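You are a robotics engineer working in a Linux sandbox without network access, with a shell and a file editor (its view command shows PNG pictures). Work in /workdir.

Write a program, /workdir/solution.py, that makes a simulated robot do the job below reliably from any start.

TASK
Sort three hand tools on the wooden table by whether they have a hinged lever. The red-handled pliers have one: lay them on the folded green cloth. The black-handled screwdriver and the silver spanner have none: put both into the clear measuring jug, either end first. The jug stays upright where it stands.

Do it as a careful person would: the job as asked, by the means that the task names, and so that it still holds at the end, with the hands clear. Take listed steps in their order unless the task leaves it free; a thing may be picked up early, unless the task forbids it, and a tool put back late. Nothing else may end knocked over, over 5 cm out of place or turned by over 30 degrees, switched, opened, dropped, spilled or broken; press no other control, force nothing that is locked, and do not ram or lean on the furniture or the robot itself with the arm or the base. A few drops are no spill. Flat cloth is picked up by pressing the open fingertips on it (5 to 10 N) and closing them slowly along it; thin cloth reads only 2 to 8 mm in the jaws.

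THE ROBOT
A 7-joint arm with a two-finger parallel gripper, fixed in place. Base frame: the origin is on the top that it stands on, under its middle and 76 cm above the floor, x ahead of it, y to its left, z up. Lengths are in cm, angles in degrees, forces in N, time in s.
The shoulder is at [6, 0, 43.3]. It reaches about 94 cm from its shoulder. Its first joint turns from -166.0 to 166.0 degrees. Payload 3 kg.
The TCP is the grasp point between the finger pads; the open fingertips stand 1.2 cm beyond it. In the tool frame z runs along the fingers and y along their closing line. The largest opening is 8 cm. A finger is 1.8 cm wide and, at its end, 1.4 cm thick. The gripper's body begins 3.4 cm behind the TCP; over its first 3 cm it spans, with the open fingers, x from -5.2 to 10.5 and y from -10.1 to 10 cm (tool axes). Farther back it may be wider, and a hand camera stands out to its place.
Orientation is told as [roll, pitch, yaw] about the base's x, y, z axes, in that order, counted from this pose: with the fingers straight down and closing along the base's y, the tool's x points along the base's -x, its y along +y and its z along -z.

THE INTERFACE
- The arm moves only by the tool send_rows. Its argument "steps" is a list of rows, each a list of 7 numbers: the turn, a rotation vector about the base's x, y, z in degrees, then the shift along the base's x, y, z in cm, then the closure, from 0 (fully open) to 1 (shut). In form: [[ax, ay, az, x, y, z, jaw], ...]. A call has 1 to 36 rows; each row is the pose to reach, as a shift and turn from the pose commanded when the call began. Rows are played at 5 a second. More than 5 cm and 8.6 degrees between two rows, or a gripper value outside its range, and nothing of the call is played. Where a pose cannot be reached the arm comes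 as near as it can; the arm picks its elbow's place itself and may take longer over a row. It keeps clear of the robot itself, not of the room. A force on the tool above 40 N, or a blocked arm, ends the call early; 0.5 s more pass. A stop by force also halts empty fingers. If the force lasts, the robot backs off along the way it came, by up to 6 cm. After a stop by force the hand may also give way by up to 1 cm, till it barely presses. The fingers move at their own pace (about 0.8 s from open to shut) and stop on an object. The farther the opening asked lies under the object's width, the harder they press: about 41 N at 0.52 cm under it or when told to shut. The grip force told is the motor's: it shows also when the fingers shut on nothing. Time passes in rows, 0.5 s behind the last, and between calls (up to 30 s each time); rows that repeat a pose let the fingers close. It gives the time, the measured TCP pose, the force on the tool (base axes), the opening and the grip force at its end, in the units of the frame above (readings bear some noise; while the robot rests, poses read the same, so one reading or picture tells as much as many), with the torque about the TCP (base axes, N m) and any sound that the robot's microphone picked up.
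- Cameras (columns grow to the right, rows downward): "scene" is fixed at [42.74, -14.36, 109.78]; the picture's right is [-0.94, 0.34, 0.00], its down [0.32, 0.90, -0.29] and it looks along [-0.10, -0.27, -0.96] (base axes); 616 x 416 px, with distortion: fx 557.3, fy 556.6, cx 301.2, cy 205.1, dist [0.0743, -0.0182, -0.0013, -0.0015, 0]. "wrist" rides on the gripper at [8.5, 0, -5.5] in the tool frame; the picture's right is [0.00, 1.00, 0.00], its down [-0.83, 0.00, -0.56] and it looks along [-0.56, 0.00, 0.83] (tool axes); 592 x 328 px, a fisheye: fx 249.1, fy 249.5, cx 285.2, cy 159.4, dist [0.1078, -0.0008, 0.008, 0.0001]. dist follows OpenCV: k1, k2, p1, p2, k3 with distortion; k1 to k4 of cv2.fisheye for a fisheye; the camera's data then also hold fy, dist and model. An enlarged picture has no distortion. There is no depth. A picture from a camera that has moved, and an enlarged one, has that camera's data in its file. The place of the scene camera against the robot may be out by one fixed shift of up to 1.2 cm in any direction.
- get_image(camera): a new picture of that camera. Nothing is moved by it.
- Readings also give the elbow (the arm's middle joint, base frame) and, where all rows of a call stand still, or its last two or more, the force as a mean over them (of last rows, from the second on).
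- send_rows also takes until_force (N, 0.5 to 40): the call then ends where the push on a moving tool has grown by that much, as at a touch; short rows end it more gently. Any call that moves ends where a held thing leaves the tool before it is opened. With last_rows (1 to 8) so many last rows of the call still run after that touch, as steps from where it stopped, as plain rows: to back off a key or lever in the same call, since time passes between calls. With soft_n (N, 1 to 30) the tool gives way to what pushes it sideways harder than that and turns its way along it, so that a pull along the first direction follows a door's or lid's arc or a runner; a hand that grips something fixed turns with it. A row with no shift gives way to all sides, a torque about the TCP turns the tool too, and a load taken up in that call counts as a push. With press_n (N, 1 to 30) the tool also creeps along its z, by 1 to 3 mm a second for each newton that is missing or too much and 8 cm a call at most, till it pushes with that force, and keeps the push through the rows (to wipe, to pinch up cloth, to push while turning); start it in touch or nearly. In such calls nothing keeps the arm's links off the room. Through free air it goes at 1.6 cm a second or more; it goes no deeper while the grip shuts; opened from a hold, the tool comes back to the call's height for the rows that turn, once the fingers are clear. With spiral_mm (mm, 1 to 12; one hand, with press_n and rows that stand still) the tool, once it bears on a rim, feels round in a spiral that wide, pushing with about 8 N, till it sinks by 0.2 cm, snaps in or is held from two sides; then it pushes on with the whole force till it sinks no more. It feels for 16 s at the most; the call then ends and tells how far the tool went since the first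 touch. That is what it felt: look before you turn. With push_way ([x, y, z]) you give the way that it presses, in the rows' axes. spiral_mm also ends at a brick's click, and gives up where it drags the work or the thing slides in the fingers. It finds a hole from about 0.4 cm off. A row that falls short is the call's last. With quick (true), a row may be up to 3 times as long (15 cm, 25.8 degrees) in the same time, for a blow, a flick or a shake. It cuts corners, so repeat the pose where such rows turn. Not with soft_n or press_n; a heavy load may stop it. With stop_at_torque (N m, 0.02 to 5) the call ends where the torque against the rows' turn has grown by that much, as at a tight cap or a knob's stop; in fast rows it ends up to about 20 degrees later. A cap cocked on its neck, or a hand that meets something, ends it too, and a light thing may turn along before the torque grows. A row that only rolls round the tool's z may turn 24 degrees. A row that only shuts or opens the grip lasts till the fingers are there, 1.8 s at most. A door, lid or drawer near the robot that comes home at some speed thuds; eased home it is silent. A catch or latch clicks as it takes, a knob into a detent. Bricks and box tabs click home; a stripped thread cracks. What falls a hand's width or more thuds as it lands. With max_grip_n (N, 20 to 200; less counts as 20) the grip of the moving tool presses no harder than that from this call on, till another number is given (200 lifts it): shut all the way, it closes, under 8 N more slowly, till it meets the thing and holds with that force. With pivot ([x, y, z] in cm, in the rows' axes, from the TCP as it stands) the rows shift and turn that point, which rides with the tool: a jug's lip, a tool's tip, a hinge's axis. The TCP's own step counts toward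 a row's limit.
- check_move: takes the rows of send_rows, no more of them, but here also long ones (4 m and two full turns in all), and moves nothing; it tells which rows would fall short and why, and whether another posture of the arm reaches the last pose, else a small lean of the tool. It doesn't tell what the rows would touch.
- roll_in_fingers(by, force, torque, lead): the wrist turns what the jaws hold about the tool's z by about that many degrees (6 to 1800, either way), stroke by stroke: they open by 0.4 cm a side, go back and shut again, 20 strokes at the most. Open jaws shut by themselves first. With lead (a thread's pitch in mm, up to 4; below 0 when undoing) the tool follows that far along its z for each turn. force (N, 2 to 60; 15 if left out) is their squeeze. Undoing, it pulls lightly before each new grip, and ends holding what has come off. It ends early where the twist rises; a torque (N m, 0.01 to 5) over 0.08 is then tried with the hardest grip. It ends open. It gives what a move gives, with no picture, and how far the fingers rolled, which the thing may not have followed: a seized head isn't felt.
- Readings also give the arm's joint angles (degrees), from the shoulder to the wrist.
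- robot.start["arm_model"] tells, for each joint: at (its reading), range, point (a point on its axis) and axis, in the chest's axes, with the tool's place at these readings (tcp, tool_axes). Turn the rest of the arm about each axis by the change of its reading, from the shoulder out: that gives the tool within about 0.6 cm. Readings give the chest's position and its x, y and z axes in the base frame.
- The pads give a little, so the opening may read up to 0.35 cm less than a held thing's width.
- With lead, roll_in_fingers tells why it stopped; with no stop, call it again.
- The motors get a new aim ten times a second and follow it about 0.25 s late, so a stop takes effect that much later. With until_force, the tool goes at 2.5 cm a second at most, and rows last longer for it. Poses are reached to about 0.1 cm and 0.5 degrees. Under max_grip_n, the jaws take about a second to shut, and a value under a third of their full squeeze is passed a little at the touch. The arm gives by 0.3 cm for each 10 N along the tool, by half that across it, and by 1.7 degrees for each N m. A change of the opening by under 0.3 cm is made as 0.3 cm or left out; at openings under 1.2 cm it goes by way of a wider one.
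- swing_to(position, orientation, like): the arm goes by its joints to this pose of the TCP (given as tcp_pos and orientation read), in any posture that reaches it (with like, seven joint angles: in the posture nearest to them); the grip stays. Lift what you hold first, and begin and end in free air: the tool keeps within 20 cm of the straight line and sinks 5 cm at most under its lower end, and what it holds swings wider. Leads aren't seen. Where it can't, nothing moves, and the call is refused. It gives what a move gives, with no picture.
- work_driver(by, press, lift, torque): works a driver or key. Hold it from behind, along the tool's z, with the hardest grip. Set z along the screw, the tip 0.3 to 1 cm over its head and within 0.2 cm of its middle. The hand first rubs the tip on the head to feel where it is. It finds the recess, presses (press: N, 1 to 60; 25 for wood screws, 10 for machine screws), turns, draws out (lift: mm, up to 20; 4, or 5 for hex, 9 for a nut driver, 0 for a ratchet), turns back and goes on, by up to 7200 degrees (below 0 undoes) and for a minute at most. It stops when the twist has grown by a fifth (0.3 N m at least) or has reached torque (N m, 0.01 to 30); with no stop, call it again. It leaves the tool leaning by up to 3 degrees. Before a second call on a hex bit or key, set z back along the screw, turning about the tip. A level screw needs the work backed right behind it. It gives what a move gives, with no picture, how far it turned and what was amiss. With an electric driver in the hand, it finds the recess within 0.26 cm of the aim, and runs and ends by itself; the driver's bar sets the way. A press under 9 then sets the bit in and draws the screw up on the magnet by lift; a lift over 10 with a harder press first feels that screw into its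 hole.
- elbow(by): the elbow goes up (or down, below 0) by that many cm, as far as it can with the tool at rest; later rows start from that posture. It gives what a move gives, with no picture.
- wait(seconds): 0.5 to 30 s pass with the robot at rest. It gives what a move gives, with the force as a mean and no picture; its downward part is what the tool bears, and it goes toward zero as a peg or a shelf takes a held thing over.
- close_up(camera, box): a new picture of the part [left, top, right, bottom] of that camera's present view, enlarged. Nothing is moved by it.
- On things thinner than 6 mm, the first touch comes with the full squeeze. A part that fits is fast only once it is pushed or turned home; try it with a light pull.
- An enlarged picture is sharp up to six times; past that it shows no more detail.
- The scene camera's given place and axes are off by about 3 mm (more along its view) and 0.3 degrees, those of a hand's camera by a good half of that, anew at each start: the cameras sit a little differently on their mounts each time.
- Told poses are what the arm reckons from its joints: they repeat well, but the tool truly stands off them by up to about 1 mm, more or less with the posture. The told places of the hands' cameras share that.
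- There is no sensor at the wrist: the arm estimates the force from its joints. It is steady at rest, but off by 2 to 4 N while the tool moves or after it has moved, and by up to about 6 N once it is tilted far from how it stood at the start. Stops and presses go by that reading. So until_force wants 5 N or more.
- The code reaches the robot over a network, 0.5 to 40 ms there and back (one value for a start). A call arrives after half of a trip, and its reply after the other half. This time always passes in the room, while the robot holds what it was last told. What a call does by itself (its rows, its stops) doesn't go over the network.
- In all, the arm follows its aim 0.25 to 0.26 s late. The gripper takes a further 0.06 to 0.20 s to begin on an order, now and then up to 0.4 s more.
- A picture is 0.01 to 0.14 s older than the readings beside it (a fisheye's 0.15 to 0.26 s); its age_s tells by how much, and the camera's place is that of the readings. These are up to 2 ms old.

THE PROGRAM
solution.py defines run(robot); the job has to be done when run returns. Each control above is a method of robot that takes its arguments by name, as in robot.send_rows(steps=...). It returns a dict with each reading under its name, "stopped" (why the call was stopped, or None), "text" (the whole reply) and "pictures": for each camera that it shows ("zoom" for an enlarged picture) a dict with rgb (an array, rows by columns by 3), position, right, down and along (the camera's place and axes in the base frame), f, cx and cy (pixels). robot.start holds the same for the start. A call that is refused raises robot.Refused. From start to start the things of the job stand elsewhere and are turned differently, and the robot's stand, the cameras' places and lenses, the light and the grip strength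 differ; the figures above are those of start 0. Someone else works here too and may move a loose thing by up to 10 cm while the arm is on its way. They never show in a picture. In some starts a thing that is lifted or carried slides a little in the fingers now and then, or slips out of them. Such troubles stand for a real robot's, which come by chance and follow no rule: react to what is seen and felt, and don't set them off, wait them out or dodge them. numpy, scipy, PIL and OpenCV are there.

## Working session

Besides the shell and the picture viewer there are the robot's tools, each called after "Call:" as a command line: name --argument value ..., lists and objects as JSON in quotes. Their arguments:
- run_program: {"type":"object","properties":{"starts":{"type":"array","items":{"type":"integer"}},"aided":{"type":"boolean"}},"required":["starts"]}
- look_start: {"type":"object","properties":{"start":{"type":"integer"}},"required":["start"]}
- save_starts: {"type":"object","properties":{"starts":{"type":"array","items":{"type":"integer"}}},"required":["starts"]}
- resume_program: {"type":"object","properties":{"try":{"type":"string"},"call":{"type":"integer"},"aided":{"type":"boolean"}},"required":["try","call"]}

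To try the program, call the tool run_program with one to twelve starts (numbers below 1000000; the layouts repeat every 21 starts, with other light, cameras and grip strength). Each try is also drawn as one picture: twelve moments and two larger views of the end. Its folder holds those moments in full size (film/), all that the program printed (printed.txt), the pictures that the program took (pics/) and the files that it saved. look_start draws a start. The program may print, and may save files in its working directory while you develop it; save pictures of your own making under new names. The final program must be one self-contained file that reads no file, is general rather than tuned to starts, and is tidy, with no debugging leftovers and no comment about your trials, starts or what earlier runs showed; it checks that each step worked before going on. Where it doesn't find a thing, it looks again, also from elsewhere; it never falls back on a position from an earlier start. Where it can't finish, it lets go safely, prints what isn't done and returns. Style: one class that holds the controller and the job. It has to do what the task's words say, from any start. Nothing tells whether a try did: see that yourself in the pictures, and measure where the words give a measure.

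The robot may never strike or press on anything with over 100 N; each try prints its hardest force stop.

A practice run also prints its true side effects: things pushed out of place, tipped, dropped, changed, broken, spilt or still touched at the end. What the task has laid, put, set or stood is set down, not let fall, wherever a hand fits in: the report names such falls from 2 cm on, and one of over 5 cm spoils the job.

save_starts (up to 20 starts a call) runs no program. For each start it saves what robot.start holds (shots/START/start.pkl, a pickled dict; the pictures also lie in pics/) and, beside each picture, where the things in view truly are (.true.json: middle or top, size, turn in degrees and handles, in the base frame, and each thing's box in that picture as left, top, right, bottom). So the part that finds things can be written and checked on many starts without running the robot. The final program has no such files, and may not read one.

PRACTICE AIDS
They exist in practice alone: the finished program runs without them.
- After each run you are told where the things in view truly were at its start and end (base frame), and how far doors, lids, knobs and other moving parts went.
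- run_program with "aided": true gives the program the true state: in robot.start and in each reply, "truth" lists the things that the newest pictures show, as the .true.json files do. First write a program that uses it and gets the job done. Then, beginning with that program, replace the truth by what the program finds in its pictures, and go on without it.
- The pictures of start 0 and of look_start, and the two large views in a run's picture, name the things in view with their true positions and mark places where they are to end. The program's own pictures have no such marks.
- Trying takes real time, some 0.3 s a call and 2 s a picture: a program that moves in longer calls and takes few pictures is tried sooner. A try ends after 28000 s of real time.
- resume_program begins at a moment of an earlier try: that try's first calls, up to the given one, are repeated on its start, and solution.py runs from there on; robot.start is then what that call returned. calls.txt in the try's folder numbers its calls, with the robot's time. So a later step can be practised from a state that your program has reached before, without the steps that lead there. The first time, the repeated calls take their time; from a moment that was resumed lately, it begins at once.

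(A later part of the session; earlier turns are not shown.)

```bash
cd /workdir/dev; cat src/25_detect.py
```

```text
def outline(corners, height, spacing):
    """Points along a half outline and its mirror image, with their outward normals."""
    corners = np.array(corners, float)
    marks = np.concatenate([[0], np.cumsum(np.linalg.norm(np.diff(corners, axis=0), axis=1))])
    count = int(np.ceil(marks[-1] / spacing))
    places = (np.arange(count) + 0.5) / count * marks[-1]
    points = np.stack([np.interp(places, marks, corners[:, 0]), np.interp(places, marks, corners[:, 1]),
                       np.full(count, height)], -1)
    normals = unit(np.diff(corners, axis=0))[np.searchsorted(marks, places) - 1] @ [[0, 1, 0], [-1, 0, 0]]
    return np.vstack([points, points * [1, -1, 1]]), np.vstack([normals, normals * [1, -1, 1]])


def tone_at(view, points):
    return sample(view["tone"], project(view, points))


def shown_mean(values, leniency=0.75):
    """The mean along the last axis; what is not shown counts a little against it."""
    shown = np.isfinite(values)
    return np.nansum(values, -1) / (leniency * shown.sum(-1) + (1 - leniency) * shown.shape[-1])


def bell(*deviations):
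    """Near one while all scaled deviations are under about a half, and near zero from one on."""
    return np.exp(-sum(np.square(np.square(deviation)) for deviation in deviations))


def table_likeness(tone):
    """One for the table, shaded or not, and nearly so for the floor beside it; else toward zero."""
    light, red, yellow = np.moveaxis(tone, -1, 0)
    floor = np.clip(yellow, 0, 0.4)
    return bell((light + 0.05) / 0.55, (red - 0.25 * floor) / 0.09, (yellow - floor) / 0.1) * (1 - floor / 2)


def match(view, name, positions, axes, margin, spacing, partly=False, spreads=0.0):
    """How well a thing's outline shows in a picture, up to 1, for a stack of frames.

    With `partly`, what is hidden or out of view hardly counts against it.
    """
    parts = []
    for look, height, corners in OUTLINES[name]:
        points, normals = outline(corners, height, spacing)
        depth = np.minimum(margin, np.minimum(np.abs(points[:, 1:2]) + normals[:, :1] ** 2, 0.6))
        points = spread_out(points, spreads)
        inside = tone_at(view, placed(points - depth * normals, positions, axes))
        outside = tone_at(view, placed(points + margin * normals, positions, axes))
        light, red, yellow = np.moveaxis(inside, -1, 0)
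        contrast = (inside - outside) @ np.float32(look)
        if look == STEEL:
            contrast = (contrast + 1.5 * np.abs(light - outside[..., 0])) * bell(np.minimum(light, 0) / 0.7)
        edges = np.tanh(contrast)
        if look in (STEEL, BLACK):
            edges *= bell((red + 0.06) / 0.18, (yellow + 0.08) / 0.2)
        if name in ("spanner", "screwdriver"):
            edges *= table_likeness(outside)
        parts.append(edges)
    if partly:
        whole = shown_mean(np.concatenate(parts, -1), 0.92)
        scores = [np.where(np.isfinite(edges).mean(-1) > 0.4, shown_mean(edges, 0.92), whole) for edges in parts]
        return (whole + np.min(scores, 0)) / 2
    scores = [shown_mean(edges) for edges in parts]
    score = (np.mean(scores, 0) + np.min(scores, 0)) / 2
    if name == "spanner":
        # Cables and rails look alike, but go on past its ends.
        beyond = np.stack(combinations([-11.5, -10.5, -9.6, 9.6, 10.5, 11.5], [-0.7, 0, 0.7], [0.0]), -1)
        bare = np.nan_to_num(table_likeness(tone_at(view, placed(beyond, positions, axes))), nan=0.8)
        score *= 0.4 + 0.6 * np.minimum(bare[..., :9].mean(-1), bare[..., 9:].mean(-1))
    return score


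def jug_match(view, centres, margin, count, partly):
    """How well the silhouette of the jug, a little darker than what lies behind it, shows."""
    camera = view["position"]
    normals = heading(np.arange(count) * 360 / count)
    feet = centres[:, None] + JUG_FOOT * normals
    rims = centres[:, None] + JUG_RIM * normals + JUG_HEIGHT * UP
    rims = camera + (rims - camera) * camera[2] / (camera[2] - JUG_HEIGHT)
    points = np.where(((rims - feet) * normals).sum(-1, keepdims=True) > 0, rims, feet)
    # The straight sides between the foot's arc and the rim's.
    jumps = np.roll(points, -1, 1) - points
    sides = np.argsort(np.linalg.norm(jumps, axis=-1), 1)[:, -2:].repeat(count // 12, 1)
    rows = np.arange(len(centres))[:, None]
    parts = np.tile((np.arange(count // 12) + 0.5) / (count // 12), 2)[:, None]
    points = np.concatenate([points, points[rows, sides] + parts * jumps[rows, sides]], 1)
    normals = np.concatenate([np.broadcast_to(normals, feet.shape), np.cross(unit(jumps[rows, sides]), UP)], 1)
    steps = tone_at(view, points - margin * normals) - tone_at(view, points + margin * normals)
    darker = np.tanh(-steps[..., 0] / 0.1) * np.exp(-(steps[..., 0] / 0.6) ** 2 - (steps[..., 1:] ** 2).sum(-1) / 0.04)
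    return shown_mean(darker, 0.92 if partly else 0.75)


def pose_score(view, name, poses, margin, spacing=0.8, partly=False):
    """How well a thing shows at poses to which the pliers' spread is added as a fourth number."""
    positions, axes = frame_of(poses)
    if name == "jug":
        return jug_match(view, positions, margin, 12 * int(4 / spacing), partly)
    return match(view, name, positions, axes, margin, spacing, partly, np.abs(poses[:, 3]))


def climb(score, start, strides, rounds):
    """A local maximum of a function of stacked vectors, by ever finer grids round the best."""
    best = np.array(start, float)
    offsets = np.stack(combinations(*[[0, -1, -0.5, 0.5, 1] if s else [0] for s in strides]), -1) * strides
    for done in range(rounds):
        trials = best + offsets * 0.55 ** done
        values = score(trials)
        best = trials[values.argmax()]
    return best, values.max()


def polish(view, name, pose, margin, partly=False):
    """The best pose of a thing close by a given one, and its score."""
    strides = [0.8, 0.8, 5 * (name != "jug"), 4 * (name == "pliers")]
    return climb(lambda poses: pose_score(view, name, poses, margin, partly=partly), pose, strides, 3)


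def candidates(view, name, centre, reach):
    """The likeliest poses of a thing within a square round a centre, as (score, pose), best first."""
    step = {"jug": 1.0, "cloth": 1.0}.get(name, 0.4)
    ground = table_grid(centre, reach, step)
    if name == "jug":
        poses = ground[np.isfinite(sample(view["colour"], project(view, ground))[..., 0])] @ np.eye(3, 4)
    else:
        look, height, _ = OUTLINES[name][0]
        tone = cv2.GaussianBlur(np.nan_to_num(tone_at(view, ground + height * UP)), (0, 0), 0.7)
        feature = tone @ look
        size = 25 if name == "cloth" else 13
        peaks = cv2.morphologyEx(feature, cv2.MORPH_TOPHAT, np.ones((size, size))) > 0.45
        if name in ("spanner", "screwdriver"):
            peaks &= cv2.blur(table_likeness(tone), (19, 19)) > 0.3
        if name == "spanner":
            peaks &= (ndimage.rank_filter(feature, -4, 3) <= feature) & (tone[..., 0] > -0.7)
        else:
            peaks &= np.indices(peaks.shape).sum(0) % 2 == 0
        yaws, spreads = combinations(np.arange(0, 180, 10) if name == "cloth" else np.arange(0, 360, 6),
                                     [0, 11, 22] if name == "pliers" else [0])
        anchors = placed(spread_out(np.array([ANCHORS[name]]), spreads), np.zeros(3), turn(UP, yaws))[:, 0]
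        poses = ground[peaks][:, None] @ np.eye(3, 4) + np.column_stack([-anchors[:, :2], yaws, spreads])
        poses = poses.reshape(-1, 4)
    if not len(poses):
        return []
    for spacing, keep in ((2.0, 600), (0.8, 100)):
        scores = np.concatenate([pose_score(view, name, part, 0.8, spacing)
                                 for part in np.array_split(poses, len(poses) // 5000 + 1)])
        poses = poses[np.argsort(-scores)[:keep]]
    found = []
    while len(poses) and len(found) < 4:
        pose, score = polish(view, name, poses[0], 0.6)
        found.append((score, pose))
        poses = poses[(np.linalg.norm((poses - pose)[:, :2], axis=1) > 3)
                      | (np.abs(wrap((poses - pose)[:, 2])) > 90) & (name in TOOLS)][1:]
    return sorted(found, key=lambda entry: -entry[0])


def handle_yaw(views, pose):
    """The direction of the jug's handle, a darker and greyer bar by the rim; None if in doubt."""
    yaws = np.arange(0, 360, 4)
    frames = frame_of(pose * [1, 1, 0] + yaws[:, None] * UP)
    inside = np.stack(combinations(np.arange(6.8, 9.4, 0.5), [-0.55, 0.55], [13.0]), -1)
    outside = np.vstack([inside * [1, 3.1, 1], [[10.9, -0.5, 13], [10.9, 0.5, 13]] * 2])
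    inside = np.vstack([inside, inside[-2:], inside[-2:]])
    steps = np.array([tone_at(view, placed(inside, *frames)) - tone_at(view, placed(outside, *frames))
                      for view in views])
    edges = np.tanh(steps @ [-8, -15, -15]) * bell(steps[..., 0] / 0.4, *np.moveaxis(steps[..., 1:] / 0.15, -1, 0))
    scores = shown_mean(edges).mean(0)
    best = yaws[scores.argmax()]
    rival = scores[np.abs(wrap(yaws - best)) > 25].max()
    return best if scores.max() > max(0.35, 1.4 * rival) else None


def leaning_tool(views, name, jug):
    """How well a tool shows that leans on the jug's rim, and points along it, counted from the jug's foot.

    Steel mirrors the table there, so the screwdriver is told by its black handle and the spanner by
    the fine bright and dark marks on its upper end.
    """
    length, _, height = SIZES[name]
    yaws, backs, asides = combinations(np.arange(0, 360, 4), np.arange(-1, 4.6, 0.5), np.arange(-3, 3.1, 0.5))
    feet = asides[:, None] * heading(yaws + 90) - backs[:, None] * heading(yaws) + JUG_FLOOR * UP
    up = unit((JUG_RIM - 0.3 - height / 2) * heading(yaws) + JUG_HEIGHT * UP - feet)
    spines = feet[:, None] + np.linspace(0, 2 * length - 1, 10)[:, None] * up[:, None]
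    scores = []
    for view in views:
        hidden = np.isnan(view["tone"][..., 0])
        light = np.exp(np.nan_to_num(view["tone"][..., 0]))
        size = int(1.6 * view["f"] / np.linalg.norm(view["position"] - jug * [1, 1, 0] - JUG_HEIGHT * UP)) | 1
        disc = cv2.getStructuringElement(cv2.MORPH_ELLIPSE, (size, size))
        if name == "spanner":
            marks = cv2.morphologyEx(light, cv2.MORPH_CLOSE, disc) - cv2.morphologyEx(light, cv2.MORPH_OPEN, disc)
        else:
            marks = np.clip(2 - 3 * light, 0, 1)
        marks = np.where(hidden, np.nan, cv2.blur(marks, (size, size)))
        telling = spines[:, -1:] if name == "spanner" else spines[:, 5:]
        scores.append(sample(marks, project(view, telling + jug * [1, 1, 0])).mean(1))
    # What lies on the table behind the rim does not show at one place of it in all views.
    scores = np.nan_to_num(np.fmin.reduce(scores))
    offsets = np.hypot(backs, asides)
    best = np.where(offsets < JUG_FOOT - 0.3, scores - 0.005 * offsets, -1).argmax()
    return scores[best], spines[best]


def fit_edges(view, name, pose):
    """A tool's pose fitted closely to the edges that show, and how clearly they then do."""
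    parts = [outline(corners, height, 0.3) for _, height, corners in OUTLINES[name]]
    if name == "spanner":
        parts.append(outline(heading(np.arange(0, 181, 20))[:, :2] * 0.68 + RING[:2], 0.9, 0.2))
    points, normals = map(np.vstack, zip(*parts))
    points = spread_out(points, abs(pose[3]))
    pixel = np.linalg.norm(placed(points, *frame_of(pose)) - view["position"], axis=1, keepdims=True) / view["f"]
    # The few edges across the tool count nearly as much as the many along it.
    weights = normals[:, :2] ** 2 / np.sum(normals[:, :2] ** 2, 0) @ [0.6, 1]

    def strength(poses, margin):
        frames, reach = frame_of(poses), normals * np.maximum(margin, 1.3 * pixel)
        steps = tone_at(view, placed(points - reach, *frames)) - tone_at(view, placed(points + reach, *frames))
        edges = np.nan_to_num(np.tanh(np.linalg.norm(steps * [3, 8, 8], axis=-1)), nan=0.3) @ weights
        if name == "spanner":
            hole = tone_at(view, placed(RING + 0.45 * heading(np.arange(0, 360, 45)), *frames))[..., 0]
            edges += 0.4 * np.nan_to_num(np.tanh(-2.5 * hole)).mean(-1)
        return edges

    for margin, stride in ((0.3, 0.6), (0.15, 0.24), (0.0, 0.09)):
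        pose = climb(lambda poses: strength(poses, margin), pose, stride * np.array([1, 1, 5, 0]), 2)[0]
    return pose, strength(pose[None], 0.15)[0]


def sharpen(view, name, pose):
    """A thing's pose on the table made exact."""
    if name in ("jug", "cloth"):
        return climb(lambda poses: pose_score(view, name, poses, 0.4, 0.4, partly=True), pose,
                     [0.4, 0.4, 2 * (name == "cloth"), 0], 3)[0]
    # The spanner's two ends look much alike, and its shank says little about its place along it.
    whole = np.isfinite(tone_at(view, placed(tool_points(name), *frame_of(pose)))).all()
    changes = itertools.product((0, -1.2, 1.2), (0, 180)) if name == "spanner" and whole else [(0, 0)]
    starts = [pose + [*along * heading(pose[2])[:2], yaw, 0] for along, yaw in changes]
    return max((fit_edges(view, name, start) for start in starts), key=lambda fit: fit[1])[0]


def is_near(pose, other, distance, angle=np.inf):
    return (other is not None and np.linalg.norm(pose[:2] - other[:2]) < distance
            and abs(wrap(pose[2] - other[2])) < angle)


def tool_parts(name):
    """Points on each convex part of a tool."""
    return [np.vstack([outline(corners, height, 0.5)[0] for height in (0, SIZES[name][2])])
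            for _, _, corners in OUTLINES[name]]
```

```bash
cd /workdir/dev; cat src/30_class.py
```

```text
class ToolSorter:
    """The controller and the job."""

    def __init__(self, robot):
        self.robot = robot
        self.reading = robot.start
        self.position, self.axes = self.measured_pose()
        self.opening = MAX_OPENING
        model = robot.start["arm_model"]
        self.model = {key: np.array(value, float) for key, value in model.items()}
        self.shoulder = self.model["point"][0] + robot.start["chest position"]
        self.low_limits, self.high_limits = (self.model["range"] + [8, -8]).T.copy()
        self.low_limits[[1, 3]] = -50, 33
        self.mid_roll = self.model["range"][6].mean()
        self.camera_place = (robot.start["pictures"]["wrist"]["position"] - self.position) @ self.axes
        self.camera_errors = [0.0]
        scene = robot.start["pictures"]["scene"]
        self.middle = scene["position"] - scene["along"] * scene["position"][2] / scene["along"][2]
        self.things = {}
        self.handle_yaw = None
        self.spread = 0.0
        self.jug_contents = {}
        self.surveyed, self.handled, self.done = set(), set(), set()
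        self.missed_holds, self.alarms, self.unclear = [], [], set()
        self.held = None
        self.seen_free = np.zeros(GRID_SHAPE, bool)
        self.seen_blocked = np.zeros(GRID_SHAPE, bool)
        self.bare_table = np.zeros(GRID_SHAPE[:2], bool)
        self.clutter_distance = np.full(GRID_SHAPE, 50.0, np.float32)

    # ------------------------------------------------------------------ the arm's kinematics

    def forward(self, joints):
        """For postures (n, 7): the TCP, the hand's axes, and a point and the axis of each joint."""
        axes = np.tile(np.eye(3), (len(joints), 1, 1))
        shift = np.tile(np.array(self.robot.start["chest position"], float), (len(joints), 1))
        pivots, directions = [], []
        for point, axis, change in zip(self.model["point"], unit(self.model["axis"]),
                                       (joints - self.model["at"]).T):
            pivots.append(axes @ point + shift)
            directions.append(axes @ axis)
            axes = axes @ turn(axis, change)
            shift = pivots[-1] - axes @ point
        hand = Rotation.from_matrix(self.model["tool_axes"].T).as_matrix()
        return axes @ self.model["tcp"] + shift, axes @ hand, np.stack(pivots, 1), np.stack(directions, 1)

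    def refine(self, joints, position, axes, rounds=40):
        """Postures near the given ones for these hand poses, and whether each reaches its pose."""
        joints = np.clip(joints, self.low_limits, self.high_limits)
        for done in range(rounds + 1):
            tcp, hand, pivots, directions = self.forward(joints)
            twist = Rotation.from_matrix(axes @ hand.swapaxes(1, 2)).as_rotvec()
            error = np.hstack([position - tcp, 25 * twist])
            size = np.linalg.norm(error, axis=1, keepdims=True)
            if done == rounds:
                return joints, size[:, 0] < 0.1
            error *= np.minimum(1, 12 / (size + 1e-9))
            jacobian = np.concatenate([np.cross(directions, tcp[:, None] - pivots), 25 * directions], 2)
            wish = np.zeros_like(joints)
            if done < rounds - 10:
                wish[:, 2] = -0.2 * np.radians(joints[:, 2])
            free = np.ones_like(joints)
            for _ in range(2):
                usable = jacobian * free[..., None]
                rest = error - np.einsum("nj,nji->ni", wish, usable)
                weights = np.linalg.solve(usable.swapaxes(1, 2) @ usable + 2 * np.eye(6), rest[..., None])
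                step = np.degrees(wish * free + (usable @ weights)[..., 0])
                free *= ~((joints <= self.low_limits) & (step < 0) | (joints >= self.high_limits) & (step > 0))
            joints = np.clip(joints + step, self.low_limits, self.high_limits)

    def wrist_roll(self, position, axes, near):
        """The angle of the last joint, the one nearest to `near`, once the hand is set upright."""
        return near + wrap(bearing(position - self.shoulder) - yaw_and_swing(axes)[0] - near)

    def present_roll(self):
        return self.wrist_roll(self.position, self.axes, self.joints[4] + self.joints[6])

    def upright(self, position, roll):
        """The axes of the upright hand at a position, for an angle of the last joint."""
        return aim(bearing(position - self.shoulder) - roll, 0.0)

    def postures(self, position, axes):
        """The posture in which the upright hand tilts into each pose, and its cost (infinite if none).

        A posture costs more the more it is twisted and the closer it comes to a joint's limit.
        """
        offset = position - 21 * axes[:, :, 2] - self.shoulder
        stretch = np.clip(np.hypot(offset[:, 0], offset[:, 1]), 20, 72)
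        roll = self.wrist_roll(position, axes, self.mid_roll)
        joints = np.zeros((len(position), 7))
        joints[:, 0], joints[:, 5], joints[:, 6] = bearing(offset), 55, roll
        joints[:, 1], joints[:, 3] = 1.3 * stretch - 35, 190 - 1.6 * stretch
        joints, reached = self.refine(joints, position, axes)
        slack = np.minimum(joints - self.low_limits, self.high_limits - joints)
        cost = (((roll - self.mid_roll) / 160) ** 4 + (joints[:, 2] / 60) ** 2 + (joints[:, 4] / 140) ** 2
                + np.clip(1 - joints[:, 5] / 25, 0, 1) + 0.6 * (np.maximum(0, 1 - slack / 12) ** 2).sum(1))
        within_roll = np.minimum(np.abs(roll - self.mid_roll), np.abs(joints[:, 6] - self.mid_roll) + 12) < 153
        possible = reached & within_roll & (self.arm_clearance(joints) > 1.0)
        return joints, np.where(possible, cost, np.inf)

    # ------------------------------------------------------------------ room to move

    def cloth_margin(self, points):
        """How far inside the cloth's edge points lie, as seen from above."""
        if "cloth" not in self.things:
            return np.full(points.shape[:-1], -np.inf)
        position, axes = frame_of(self.things["cloth"])
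        return (SIZES["cloth"][:2] - np.abs((points - position) @ axes)[..., :2]).min(-1)

    def resting_frame(self, name, poses):
        """Position and axes of a thing at these poses; a tool lies higher on the cloth."""
        position, axes = frame_of(poses)
        if name in TOOLS:
            position = position + SIZES["cloth"][2] * UP * (self.cloth_margin(position) > 0)[..., None]
        return position, axes

    def widening(self, name, x):
        """How much farther than in their shut state the pliers' sides lie out, at a place along them."""
        return abs(x - HINGE) * np.tan(np.radians(self.spread) / 2) if name == "pliers" else 0.0

    def thing_distance(self, name, points):
        """Distance of points from a thing. An unseen handle of the jug counts as all round it."""
        position, axes = self.resting_frame(name, self.things[name])
        if name != "jug":
            length, width, height = SIZES[name]
            width += self.widening(name, -length)
            return box_distance((points - position) @ axes, (-length, -width, -5), (length, width, height))
        local = (points - position) @ turn(UP, self.handle_yaw or 0)
        section = np.stack([np.hypot(local[..., 0], local[..., 1]), np.zeros(local.shape[:-1]), local[..., 2]], -1)
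        local = section if self.handle_yaw is None else local
        return np.min([box_distance(section, (-JUG_RIM, -9, -5), (JUG_RIM, 9, JUG_HEIGHT - 3)),
                       box_distance(section, (JUG_RIM - 0.3, -9, 0), (JUG_RIM, 9, JUG_HEIGHT)),
                       box_distance(np.abs(local), (JUG_RIM, -2, 10), (JUG_SPOUT, 2, JUG_HEIGHT)),
                       box_distance(local, (JUG_FOOT, -1.6, -5), (JUG_HANDLE, 1.6, JUG_HANDLE_TOP))]
                      + [np.linalg.norm(points - position - spine[-1], axis=-1) - SIZES[tool][1]
                         for tool, spine in self.jug_contents.items()], 0)

    def clearance(self, points, ignore=()):
        """Distance of points from the clutter, the stand and the known things; not from the table."""
        flat = points.reshape(-1, 3)
        distance = ndimage.map_coordinates(self.clutter_distance, (flat - GRID_LOW).T, order=1, mode="nearest")
        near = flat[:, 0] < STAND_BOXES[0][1][0] + 12
        for low, high in STAND_BOXES:
            distance[near] = np.minimum(distance[near], box_distance(flat[near], low, high))
        for name, pose in self.things.items():
            near = (np.abs(flat[:, 0] - pose[0]) < 22) & (np.abs(flat[:, 1] - pose[1]) < 22)
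            if name not in ignore:
                distance[near] = np.minimum(distance[near], self.thing_distance(name, flat[near]))
        return distance.reshape(points.shape[:-1])

    def arm_clearance(self, joints):
        """How far the elbow, forearm and wrist stay from everything, the robot's column included."""
        tcp, hand, pivots, directions = self.forward(joints)
        elbow, wrist, along = pivots[:, 3], pivots[:, 4], hand[:, :, 2]
        # Near the wrist the forearm bulges out along the sixth joint's axis.
        centres = np.stack([elbow + (wrist - elbow) * part + aside * directions[:, 5] for part, aside
                            in ((0, 0), (0.3, 0), (0.55, 6), (0.8, 0), (0.8, 8), (1, 0), (1, 7.5))]
                           + [tcp - along * back for back in (14, 21, 27)], 1)
        distance = np.minimum(self.clearance(centres), centres[..., 2])
        column = centres[:, 3:] - self.shoulder
        column[..., 2] = np.maximum(column[..., 2], 0)
        distance[:, 3:] = np.minimum(distance[:, 3:], np.linalg.norm(column, axis=-1) - 10)
        return (distance - [11, 9, 7.5, 7, 7, 7, 7, 5, 5.5, 5.5]).min(1)

    def table_room(self, points, ignore=()):
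        """How far the table is bare round the place under each point."""
        cells = np.moveaxis(np.indices(GRID_SHAPE[:2] + (1,))[..., 0], 0, -1) + GRID_LOW
        bare = ndimage.binary_closing(self.bare_table, np.ones((9, 9))) & (self.clearance(cells, ignore) > 0)
        return ndimage.map_coordinates(ndimage.distance_transform_edt(bare),
                                       np.moveaxis((points - GRID_LOW)[..., :2], -1, 0), order=1)

    # ------------------------------------------------------------------ moving

    @staticmethod
    def require(condition, trouble):
        """End the present step, which the job then takes up afresh, unless a condition holds."""
        if not condition:
            raise RuntimeError(trouble)

    @property
    def joints(self):
        return np.array(self.reading["joint angles"], float)

    def measured_pose(self):
        turned = Rotation.from_euler("xyz", self.reading["orientation"], degrees=True).as_matrix()
        return np.array(self.reading["tcp_pos"], float), turned @ FINGERS_DOWN

    def rows(self, positions, axes):
        turns = Rotation.from_matrix(axes @ self.axes.T).as_rotvec(degrees=True)
        for k in range(1, len(turns)):
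            # Past half a turn the vector goes on growing; flipped, it would mean the long way round.
            if np.linalg.norm(turns[k] - turns[k - 1]) > 180:
                turns[k] -= 360 * unit(turns[k])
        closure = np.full(len(turns), 1 - self.opening / MAX_OPENING)
        return np.column_stack([turns, positions - self.position, closure]).tolist()

    def follow(self, positions, axes, pace, **options):
        """Go through hand poses at `pace` cm a row, starting and ending softly; True on arrival."""
        positions = np.vstack([self.position, positions])
        axes = np.concatenate([self.axes[None], np.broadcast_to(axes, (len(positions) - 1, 3, 3))])
        turns = Rotation.from_matrix(axes)
        steps = (turns[1:] * turns[:-1].inv()).as_rotvec()
        lengths = np.maximum(np.linalg.norm(np.diff(positions, axis=0), axis=1),
                             32 * np.linalg.norm(steps, axis=1)) + 1e-6
        marks = np.concatenate([[0], np.cumsum(lengths)])
        for begin, end in itertools.pairwise(np.linspace(0, marks[-1], int(marks[-1] / pace / 30) + 2)):
            count = int(np.ceil((end - begin) / pace)) + 2
            speeds = np.minimum(np.minimum(np.arange(count), np.arange(count)[::-1]) + 1, 2.5)
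            parts = np.append(np.cumsum(speeds) / speeds.sum(), [1.0, 1.0])
            place = np.interp(begin + parts * (end - begin), marks, np.arange(len(marks)))
            leg = np.minimum(place.astype(int), len(steps) - 1)
            part = (place - leg)[:, None]
            way = positions[leg] * (1 - part) + positions[leg + 1] * part
            way_axes = (Rotation.from_rotvec(steps[leg] * part) * turns[leg]).as_matrix()
            self.reading = self.robot.send_rows(steps=self.rows(way, way_axes), **options)
            position, hand = self.measured_pose()
            turned = Rotation.from_matrix(hand @ way_axes[-1].T).magnitude()
            arrived = not self.reading["stopped"] and np.linalg.norm(position - way[-1]) < 0.6 and turned < 0.04
            self.position, self.axes = (position, hand) if self.reading["stopped"] else (way[-1], way_axes[-1])
            self.check_grip()
            if not arrived:
                return False
        return True

    def shift(self, by, pace=3.0, **options):
        return self.follow(self.position + by, self.axes, pace, **options)

    def set_opening(self, opening):
        """Move the fingers and wait for them; gives the gap that is left. If they catch, the hand eases up."""
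        self.opening = opening
        for _ in range(3):
            target = self.position + 0.05 * UP * bool(self.reading["stopped"])
            self.reading = self.robot.send_rows(steps=self.rows(target[None], self.axes[None]) * 7)
            if not self.reading["stopped"]:
                self.position = target
                break
            self.position, self.axes = self.measured_pose()
        return self.reading["finger_gap"]

    def check_grip(self):
        """Notice when the held tool is gone, to be looked for below, or sits otherwise between the fingers."""
        if self.held and abs(self.reading["finger_gap"] - self.held.width) > 0.6:
            gap = self.set_opening(0.0)
            if gap < 0.15:
                raise RuntimeError(f"the {self.release()} slipped out of the fingers")
            self.held = self.held._replace(width=gap)
            raise RuntimeError(f"the {self.held.name} shifted in the fingers")

    def release(self):
        """Note that the held tool lies about where the hand has it now; gives its name."""
        hold, self.held = self.held, None
        centre = self.position + self.axes @ hold.position
        self.things[hold.name] = np.append(centre[:2], bearing(self.axes @ hold.axes[:, 0]))
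        self.surveyed.discard(hold.name)
        self.handled.add(hold.name)
        self.missed_holds = [key for key in self.missed_holds if key[0] != hold.name]
        return hold.name

    def body_points(self, hold=None):
        """Points on the hand and on a tool in it (the held one by default), in the tool frame."""
        hold = hold or self.held
        if hold is None:
            return hand_points(max(self.opening, self.reading["finger_gap"]), 3.0)
        return np.vstack([hand_points(hold.opening, 3.0), placed(tool_points(hold.name), hold.position, hold.axes)])

    def playable(self, positions, axes):
        """Whether the robot says that it can follow these hand poses from where it is."""
        try:
            answer = self.robot.check_move(steps=self.rows(positions, axes))
        except self.robot.Refused:
            return False
        return not answer["text"].startswith("would fall short")

    def glide(self, position, axes, then=()):
        """Go to a hand pose, rising over what stands in the way; True on arrival.

        Nothing moves unless the arm can make the whole way, and go on through the points `then`.
        """
        parts = np.linspace(0, 1, 29)[:, None]
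        way = self.position + (position - self.position) * parts
        rolls = np.interp(parts[:, 0], [0, 1], [self.present_roll(), self.wrist_roll(position, axes, self.mid_roll)])
        swings = yaw_and_swing(self.axes)[1] * (1 - parts) + yaw_and_swing(axes)[1] * parts
        way_axes = Rotation.from_rotvec(swings).as_matrix() @ self.upright(way, rolls)
        points = placed(self.body_points(), way, way_axes)
        lifts = np.arange(0, 36, 2.0)
        room = np.array([np.minimum(self.clearance(points + UP * lift), points[..., 2] + lift - 1).min(1)
                         for lift in lifts])
        free = room > np.minimum(4.0, np.minimum(room[0, 0] + 20 * parts, room[0, -1] + 20 * (1 - parts))).T - 0.1
        lift = (lifts[free.argmax(0)] * np.maximum(0, 1 - (3 * (parts - parts.T)) ** 2)).max(1)
        way = np.vstack([way + lift[:, None] * UP, position, *then])
        way_axes = np.concatenate([way_axes, [axes] * (1 + len(then))])
        if not (free.any(0).all() and self.playable(way, way_axes)):
            return False
        count = len(parts) + 1
        return self.follow(way[:count], way_axes[:count], 2.8 if self.held else 4.0)

    def turning_place(self, move):
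        """Where the upright hand is to turn on its way to a move; with a tool, low over bare table."""
        depth = self.body_points()[:, 2].max()
        lowest = 6 if self.held else np.clip(max(self.position[2], move.way[-1][2]) - depth, 24, 45)
        reaches, yaws, heights = combinations(np.arange(46 if self.held else 58, 67, 4), np.arange(-140, 141, 5),
                                              lowest + np.arange(0, 25, 6))
        feet = self.shoulder * [1, 1, 0] + reaches[:, None] * heading(yaws) + heights[:, None] * UP
        sweep = feet[:, None] + np.vstack([size * heading(np.arange(0, 360, 30)) for size in (4, 9, 14)])
        costs = heights + np.where(self.clearance(sweep).min(1) > 4, 0, 1000)
        offset = self.held.position if self.held else np.zeros(3)
        for end in (self.position + self.axes @ offset, move.way[-1] + move.axes @ offset):
            risk = 0.0
            if self.held:
                under = np.concatenate([np.linspace(feet, end, 12, axis=1), sweep[:, 12:24]], 1)
                risk = (np.maximum(0, 1 - self.table_room(under) / 14) ** 2).reshape(-1, 2, 12).mean(2)
                risk, costs = risk[:, 0], costs + 60 * risk[:, 1]
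            costs = costs + np.linalg.norm((feet - end)[:, :2], axis=1) * (1 + 6 * risk)
        return feet[costs.argmin()] + depth * UP

    def reach(self, moves):
        """Travel to the outer end of the first move that the arm can make; gives its index or None.

        The hand is set upright, turned, and only then tilted, so that the wrist never has to flip.
        """
        if not moves:
            return None
        place = self.turning_place(moves[0])
        roll_limits = self.mid_roll - 138, self.mid_roll + 138
        axes = self.upright(place, np.clip(self.present_roll(), *roll_limits))
        if not self.glide(place, axes):
            self.require(not self.reading["stopped"], "the arm met something on its way")
            self.shift(6 * UP)
            self.straighten_arm()
            self.require(self.glide(place + 6 * UP, axes), "the arm found no way on")
        if np.abs(self.joints[[2, 4]]).max() > 20:
            self.straighten_arm()
        place = self.position
        for index, move in enumerate(moves[:8]):
            roll = np.clip(self.wrist_roll(move.way[-1], move.axes, self.mid_roll), *roll_limits)
            if (self.glide(place, self.upright(place, roll))
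                    and self.glide(move.way[-1], move.axes, [*move.way[-2::-1], move.position])):
                return index
            self.require(not self.reading["stopped"], "the arm met something on its way")
        return None

    def straighten_arm(self):
        """Bring the elbow back into the arm's upright plane; from far off that takes a swing high up."""
        try:
            if abs(self.joints[2]) > 70 and not self.held:
                self.shift(UP * max(0.0, 48 - self.position[2]))
                plain = self.postures(self.position[None], self.axes[None])[0][0]
                self.reading = self.robot.swing_to(position=self.reading["tcp_pos"], like=plain.tolist(),
                                                   orientation=self.reading["orientation"])
            else:
                self.reading = self.robot.elbow(by=30)
        except self.robot.Refused:
            return
        self.position, self.axes = self.measured_pose()
        self.check_grip()

    def travel_to_best(self, positions, axes, costs):
        """Go to the cheapest of these hand poses that can be reached; True on arrival."""
        moves = self.best_moves(costs, positions, axes, positions[:, None])
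        return self.reach([move for _, move in moves]) is not None

    # ------------------------------------------------------------------ looking

    def picture(self, camera):
        if camera == "wrist":
            self.reading = self.robot.wait(seconds=0.5)
            self.check_grip()
        return self.develop(self.robot.get_image(camera=camera)["pictures"][camera], camera == "wrist")

    def arm_parts(self):
        """Points round each link of the arm."""
        tcp, hand, pivots, _ = (values[0] for values in self.forward(self.joints[None]))
        chain = [self.shoulder * [1, 1, 0], self.shoulder, pivots[3], pivots[4],
                 tcp - 24 * hand[:, 2], tcp - 8 * hand[:, 2]]
        ball = 9 * unit(box_skin(-np.ones(3), np.ones(3), 0.5))
        return [np.vstack([start + ball, end + ball]) for start, end in itertools.pairwise(chain)]

    def develop(self, picture, on_wrist):
        """A picture with its log colours and tones added; the wrist camera's is set right, and blank on the hand."""
        colour = cv2.GaussianBlur(np.log(picture["rgb"].astype(np.float32) + 12), (0, 0), 0.6)
        view = dict(picture, colour=colour)
        if on_wrist:
            hand, gap = self.measured_pose(), self.reading["finger_gap"]
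            if not self.held:
                self.camera_errors.append(camera_error(view, *hand, gap))
            view["position"] = view["position"] + view["down"] * np.nanmedian(self.camera_errors)
            colour[silhouette(view, [placed(box_skin(low, high, 0.5), *hand)
                                     for low, high in hand_boxes(gap) if high[0] < 2.5])] = np.nan
        return dict(view, tone=tones(colour))

    def hover_over(self, target, distance=48.0):
        """Bring the wrist camera over a point, looking down at it past the fingers."""
        outward = bearing(target - self.shoulder)
        slants, yaws = combinations([0, 12, 24, 36], np.arange(-180, 180, 30))
        axes = turn(heading(outward - 90), slants) @ aim(outward + yaws, -26.0)
        sight = axes @ (turn([0, -1, 0], 26.0) @ UP)
        positions = target - distance * sight - axes @ self.camera_place
        room = self.clearance(placed(self.body_points(), positions, axes)).min(1)
        return self.travel_to_best(positions, axes, np.where(room > 4, slants / 25, np.inf))

    def stereo_pictures(self, view):
        """A wrist picture just taken and two more, from the corners of a level triangle."""
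        views = [view]
        outward = bearing(self.position - self.shoulder)
        if np.linalg.norm((self.position - self.shoulder)[:2]) > 50:
            outward += 180
        for yaw in (outward + 35, outward - 90):
            self.shift(heading(yaw) * 11, pace=4.0)
            views.append(self.picture("wrist"))
        return views

    def map_clutter(self, views, centre, reach=45.0, step=0.25):
        """Add what three wrist pictures show of the heights round a centre to the clutter map."""
        first = views[0]
        ground = table_grid(centre, reach, step)
        pixels = project(first, ground)
        heights = surface_heights(views, ground, step)
        woods = [wooden(view["tone"]).astype(np.float32) for view in views]
        wood = sample(woods[0], pixels) > 0.5
        coarse = ground[::4, ::4]
        rays = along_rays(first, coarse, np.arange(0.5, 30)[:, None, None])
        modelled = np.min([self.thing_distance(name, rays) for name in self.things]
                          + [box_distance(rays, *STAND_BOXES[0]),
                             np.linalg.norm((rays - self.shoulder)[..., :2], axis=-1) - 12], axis=(0, 1)) < 0.8
        modelled = cv2.resize(np.uint8(modelled), heights.shape, interpolation=cv2.INTER_NEAREST) > 0
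        shown = np.isfinite(sample(first["tone"], pixels)[..., 0] + heights)
        solid = ndimage.binary_opening(~wood & ~modelled & shown, np.ones((5, 5)))
        # Thin and see-through parts match badly, so a tall reading spreads over all that hangs on it.
        tall = ndimage.grey_opening(np.where(solid & (heights > 5), heights, 0), 5)
        for _ in range(int(6 / step)):
            tall = np.where(tall > 0, tall, ndimage.grey_dilation(tall, 5) * solid)
        level = np.maximum((np.clip(np.nan_to_num(heights), 0, 3) + 0.7) * solid, tall)
        level = np.where(shown & ~modelled, level, np.nan).astype(np.float32)

        low = np.maximum(np.append(np.round(centre[:2] - reach), 0) - GRID_LOW, 0).astype(int)
        part = np.s_[low[0]:low[0] + int(2 * reach), low[1]:low[1] + int(2 * reach), :34]
        cells = np.moveaxis(np.indices(GRID_SHAPE)[(slice(None), *part)], 0, -1) + GRID_LOW
        feet = first["position"] + (cells - first["position"]) * (
            first["position"][2] / np.maximum(first["position"][2] - cells[..., 2:], 1))
        spots = np.float32((feet - ground[0, 0])[..., :2] / step)
        surface = sample(level, spots)
        # Low things may have been moved, so there the newest look counts.
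        renewed = (cells[..., 2] < 4) & (sample(np.float32(shown), spots) > 0.99)
        self.seen_blocked[part] &= ~renewed
        self.seen_free[part] &= ~renewed
        self.seen_blocked[part] |= cells[..., 2] < surface - 0.3
        self.seen_free[part] |= cells[..., 2] > surface + 4.0 * (surface > 0.3) - 0.3
        for view, mask in zip(views, woods):
            table = mask * (cv2.blur(np.nan_to_num(view["tone"][..., 2]), (7, 7)) < 0.11)
            self.bare_table[part[:2]] |= sample(table, project(view, cells[:, :, 0])) > 0.99
            self.seen_free[part] |= (sample(mask, project(view, cells)) > 0.99) & (cells[..., 2] > 4)
        occupied = self.seen_blocked & ~self.seen_free
        if occupied.any():
            self.clutter_distance = ndimage.distance_transform_edt(~occupied).astype(np.float32) - 0.5
```

```bash
cd /workdir/dev; cat src/40_plan.py
```

```text
    # ------------------------------------------------------------------ planning

    def crowding(self, points, ignore=()):
        """The cost of having each set of points (n, m, 3) near other things; infinite if too near."""
        room = (self.clearance(points, ignore) - np.clip(0.3 + 0.1 * points[..., 2], 0.3, 1.2)).min(-1)
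        return np.where((room > 0) & (points[..., 2].min(-1) > -0.5), np.maximum(0, 1 - room / 2.5) ** 2, np.inf)

    def best_moves(self, costs, positions, axes, ways, keep=400):
        """Those of the cheaper hand poses that the arm reaches, as (index, move), best first."""
        order = np.argsort(costs)[:keep]
        order = order[np.isfinite(costs[order])]
        if not len(order):
            return []
        joints, posture_costs = self.postures(positions[order], axes[order])
        reached = self.refine(joints, ways[order, -1], axes[order], 15)[1]
        totals = np.where(reached, costs[order] + posture_costs, np.inf)
        return [(order[k], Move(totals[k], positions[order[k]], axes[order[k]], ways[order[k]]))
                for k in np.argsort(totals) if np.isfinite(totals[k])]

    def hand_on(self, hold, poses):
        """The hand's positions and axes when the tool that it holds lies at these poses."""
        position, axes = self.resting_frame(hold.name, poses)
        axes = axes @ hold.axes.T
        return position - axes @ hold.position, axes

    def holds(self, name, use):
        """The ways to take hold of a tool on the table for a use, with their costs.

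        To hold it upright the fingers slant toward its far end, and the camera looks along it.
        """
        for x, width, cost in GRIPS[use][name]:
            if use == "upright":
                turns = [(180 * (x < 0), tilt, abs(tilt + 37) / 25) for tilt in (-43, -37, -31)]
            elif use == "flat":
                turns = [(side, tilt, abs(tilt) / 45) for side in (0, 180) for tilt in (-35, -18, 0, 18)]
            else:
                turns = [(side + skew, tilt, abs(tilt) / 45 + abs(skew) / 25)
                         for side in (0, 180) for skew in (0, -20, 20) for tilt in (-47, -35, -18, 0, 18, 30)]
            for (yaw, tilt, extra), spare in itertools.product(turns, (2.6, 1.4)):
                span = width + 2 * self.widening(name, x) + abs(wrap(yaw, 180)) / 25
                axes, opening = aim(yaw, tilt), min(span + spare, MAX_OPENING)
                # For the spanner's thin ring the fingertips go right down to the table.
                height = 0.1 * (name != "spanner" or use != "upright") - (hand_points(opening, 30) @ axes[2]).min()
                if opening > span + 0.8:
                    yield (cost + extra + (2.6 + span - opening) / 2,
                           Hold(name, -np.array([x, 0, height]) @ axes, axes.T, width, opening))
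        if use == "slide":
            yield from self.rakes(name)

    def rakes(self, name):
        """Holds with both fingertips on one side of a tool, with their costs."""
        for (x, face, opening), side, yaw, tilt in itertools.product(RAKES[name], (1, -1), (90, -90),
                                                                     (-28, -20, 0, 20, 28)):
            axes = aim(yaw, tilt)
            points = hand_points(opening, 0.4) @ axes.T
            height = 0.1 - points[:, 2].min()
            fingers = points[(points[:, 2] + height < SIZES[name][2]) & (np.abs(points[:, 1]) < 3)]
            y = side * (face + np.sign(face) * self.widening(name, x) + 0.45 - (side * fingers[:, 1]).min())
            yield (1.0 + abs(tilt) / 45 + (face < 0),
                   Hold(name, -np.array([x, y, height]) @ axes, axes.T, opening, opening, -side * np.eye(3)[1]))

    @staticmethod
    def grip_key(hold):
        """What tells one way of holding a tool from another, whatever the opening."""
        return hold.name, *(hold.position @ hold.axes)[:2].round(1), hold.axes.tobytes()

    def grasps(self, name, use):
        """The holds in which a tool can be taken where it lies, each with its move, best first."""
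        pose = self.things[name]
        ignore = [name, "cloth"] if self.cloth_margin(pose) > 0 else [name]
        options = [(cost + 2 * self.missed_holds.count(self.grip_key(hold)), hold) for cost, hold in self.holds(name, use)
                   if self.missed_holds.count(self.grip_key(hold)) < 2]
        if not options:
            return []
        costs, holds = zip(*options)
        positions, axes = map(np.array, zip(*[self.hand_on(hold, pose) for hold in holds]))
        descents = positions[:, None] + LOOK_HEIGHT * UP * [[0], [0.5], [1]]
        costs = np.array(costs) + [self.crowding(placed(hand_points(hold.opening), descent, hand), ignore).max()
                                   for hold, descent, hand in zip(holds, descents, axes)]
        return [(holds[index], move) for index, move in self.best_moves(costs, positions, axes, descents[:, 2:])]

    def cloth_moves(self, hold):
        """Moves that lay the pliers on the cloth; under the robot's stand they slide in level."""
        centre, cloth_axes = frame_of(self.things["cloth"])
        x, y, yaws = combinations(np.arange(-3, 3.1, 1.5), np.arange(-3, 3.1, 1.5), np.arange(0, 360, 15))
        poses = self.things["cloth"] + np.stack([x, y, yaws], -1) @ cloth_axes.T
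        overhang = -self.cloth_margin(placed(tool_points("pliers"), *frame_of(poses))).min(1)
        costs = 0.5 * np.maximum(overhang, 0) ** 2 + 0.06 * (x ** 2 + y ** 2)
        cheap = np.argsort(costs)[:300]
        positions, axes = self.hand_on(hold, poses[cheap])
        body = self.body_points(hold)
        outward = unit(centre - np.clip(centre, *np.array(STAND_BOXES[0]) * [1, 1, 0]) + 1e-3 * heading(0))
        moves = []
        for slide in (0, 4, 8, 12):
            ways = positions[:, None] + slide * outward + UP * [[1.2], [LOOK_HEIGHT]]
            crowding = np.max([self.crowding(placed(body, position, axes), ["pliers", "cloth"])
                               for position in (positions, ways[:, 0], ways.mean(1), ways[:, 1])], 0)
            moves += [move for _, move in self.best_moves(costs[cheap] + crowding + slide / 12, positions, axes, ways)]
            if any(move.cost < 1.5 + slide / 12 for move in moves):
                break
        return sorted(moves, key=lambda move: move.cost)

    def jug_moves(self, hold):
        """Moves that stand the tool in the jug on its far end, clear of what is in it already."""
        length, width, height = SIZES[hold.name]
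        along = hold.axes[:, 0] * np.sign(hold.position @ hold.axes[:, 0])
        tip = hold.position + length * along + height / 2 * hold.axes[:, 2]
        centre = self.things["jug"] * [1, 1, 0]
        spots = np.vstack([np.zeros(3)] + [size * heading(np.arange(0, 360, 45)) for size in (1.1, 2.2)])
        yaws, leans, picks = combinations(np.arange(-105, 106, 15), [-6, 0, 6, 12], np.arange(len(spots)))
        axes = aim(yaws + bearing(centre - self.shoulder), np.degrees(np.arctan2(along[0], along[2])) + leans)
        # The tool goes in along its own length, through one point of the jug's mouth.
        down = axes @ along
        mouths, slopes = spots[picks] + JUG_HEIGHT * UP, down / down[:, 2:]
        tips = mouths + slopes * (JUG_FLOOR - JUG_HEIGHT)
        tip_width = width if hold.name == "spanner" else 0.3
        margin = np.minimum(JUG_RIM - 0.3 - width - np.linalg.norm(mouths[:, :2], axis=1),
                            JUG_FOOT - 0.3 - tip_width - np.linalg.norm(tips[:, :2], axis=1))
        costs = np.where(margin > 1.0, (4 - margin) ** 2 / 8, np.inf)
        for spine in self.jug_contents.values():
            passing = mouths[:, None] + slopes[:, None] * (spine[:, 2:] - JUG_HEIGHT)
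            costs += np.maximum(0, 3.0 - np.linalg.norm(passing - spine, axis=-1).min(1)) ** 2 / 2
        positions = centre + tips - axes @ tip
        some = np.isfinite(costs)
        costs[some] += self.crowding(placed(hand_points(hold.opening, 3.0), positions[some], axes[some]), [hold.name])
        ways = positions + mouths - tips - 3.5 * down
        return [move for _, move in self.best_moves(costs, positions, axes, ways[:, None])]

    def table_costs(self, hold, poses, use):
        """The cost of leaving a tool at these poses on the table, to take it again for a use."""
        name = hold.name
        spine = placed(np.outer([-1, -0.5, 0, 0.5, 1], [SIZES[name][0], 0, 0]), *frame_of(poses))
        room = self.table_room(spine, [name]).min(1)
        distance = np.linalg.norm((poses - self.things.get(name, self.position))[:, :2], axis=1)
        costs = (np.maximum(0, 8 - room) / 4 + distance / 50
                 + ((np.linalg.norm((poses - self.shoulder)[:, :2], axis=1) - 57) / 14) ** 2)
        costs[room < SIZES[name][1] + 1] = np.inf
        costs[np.argsort(costs)[500:]] = np.inf
        some = np.isfinite(costs)
        if some.any():
            costs[some] += self.crowding(placed(self.body_points(hold), *self.hand_on(hold, poses[some])), [name])
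            later = min(self.holds(name, use), key=lambda entry: entry[0])[1]
            positions, axes = self.hand_on(later, poses[some])
            trouble = 2 * self.crowding(placed(hand_points(MAX_OPENING, 3.0), positions, axes), [name])
            costs[some] += np.minimum(trouble + self.postures(positions, axes)[1], 8)
        return costs

    def table_moves(self, hold):
        """Moves that lay the tool on the bare table, where it can be taken up in a better way."""
        poses = np.stack(combinations(np.arange(-20.0, 90, 5), np.arange(-80, 81, 5), np.arange(0, 360, 30)), -1)
        costs = self.table_costs(hold, poses, FINAL_USE[hold.name])
        positions, axes = self.hand_on(hold, poses)
        return [move for _, move in self.best_moves(costs, positions, axes, positions[:, None] + 6 * UP)]

    def slide_moves(self, hold):
        """Moves that slide the tool straight over the table to where there is more room for it."""
        start = self.things[hold.name]
        lengths, yaws = combinations([5, 9, 13, 17], np.arange(0, 360, 15))
        shifts = lengths[:, None] * heading(yaws)
        costs = self.table_costs(hold, start + shifts, "flat")
        if hold.push is not None:
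            costs[heading(yaws - start[2]) @ hold.push < 0.9] = np.inf
        body = self.body_points(hold._replace(opening=hold.width))
        room = [self.clearance(placed(body, *self.hand_on(hold, start + part * shifts)), [hold.name]).min(1)
                for part in (0, 0.25, 0.5, 0.75)]
        costs[np.min(room, 0) < np.minimum(room[0], 1.5) - 0.2] = np.inf
        positions, axes = self.hand_on(hold, start + shifts)
        return [move for _, move in self.best_moves(costs, positions, axes, positions[:, None] + 6 * UP)]

    def final_moves(self, hold):
        return self.cloth_moves(hold) if hold.name == "pliers" else self.jug_moves(hold)

    def plan(self, name, use, endings):
        """Grasps for a use from which there are `endings` (moves for a hold), the best pair first."""
        rated, ends = [], {}
        for hold, move in self.grasps(name, use):
            key = self.grip_key(hold)
            if key not in ends and len(ends) < 10 and not (len(rated) > 2 and move.cost > rated[0][0] - 1):
                ends[key] = min((end.cost for end in endings(hold)), default=np.inf)
            if np.isfinite(ends.get(key, np.inf)):
                rated = sorted(rated + [(move.cost + ends[key], hold, move)], key=lambda entry: entry[0])
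        return [entry[1:] for entry in rated]
```

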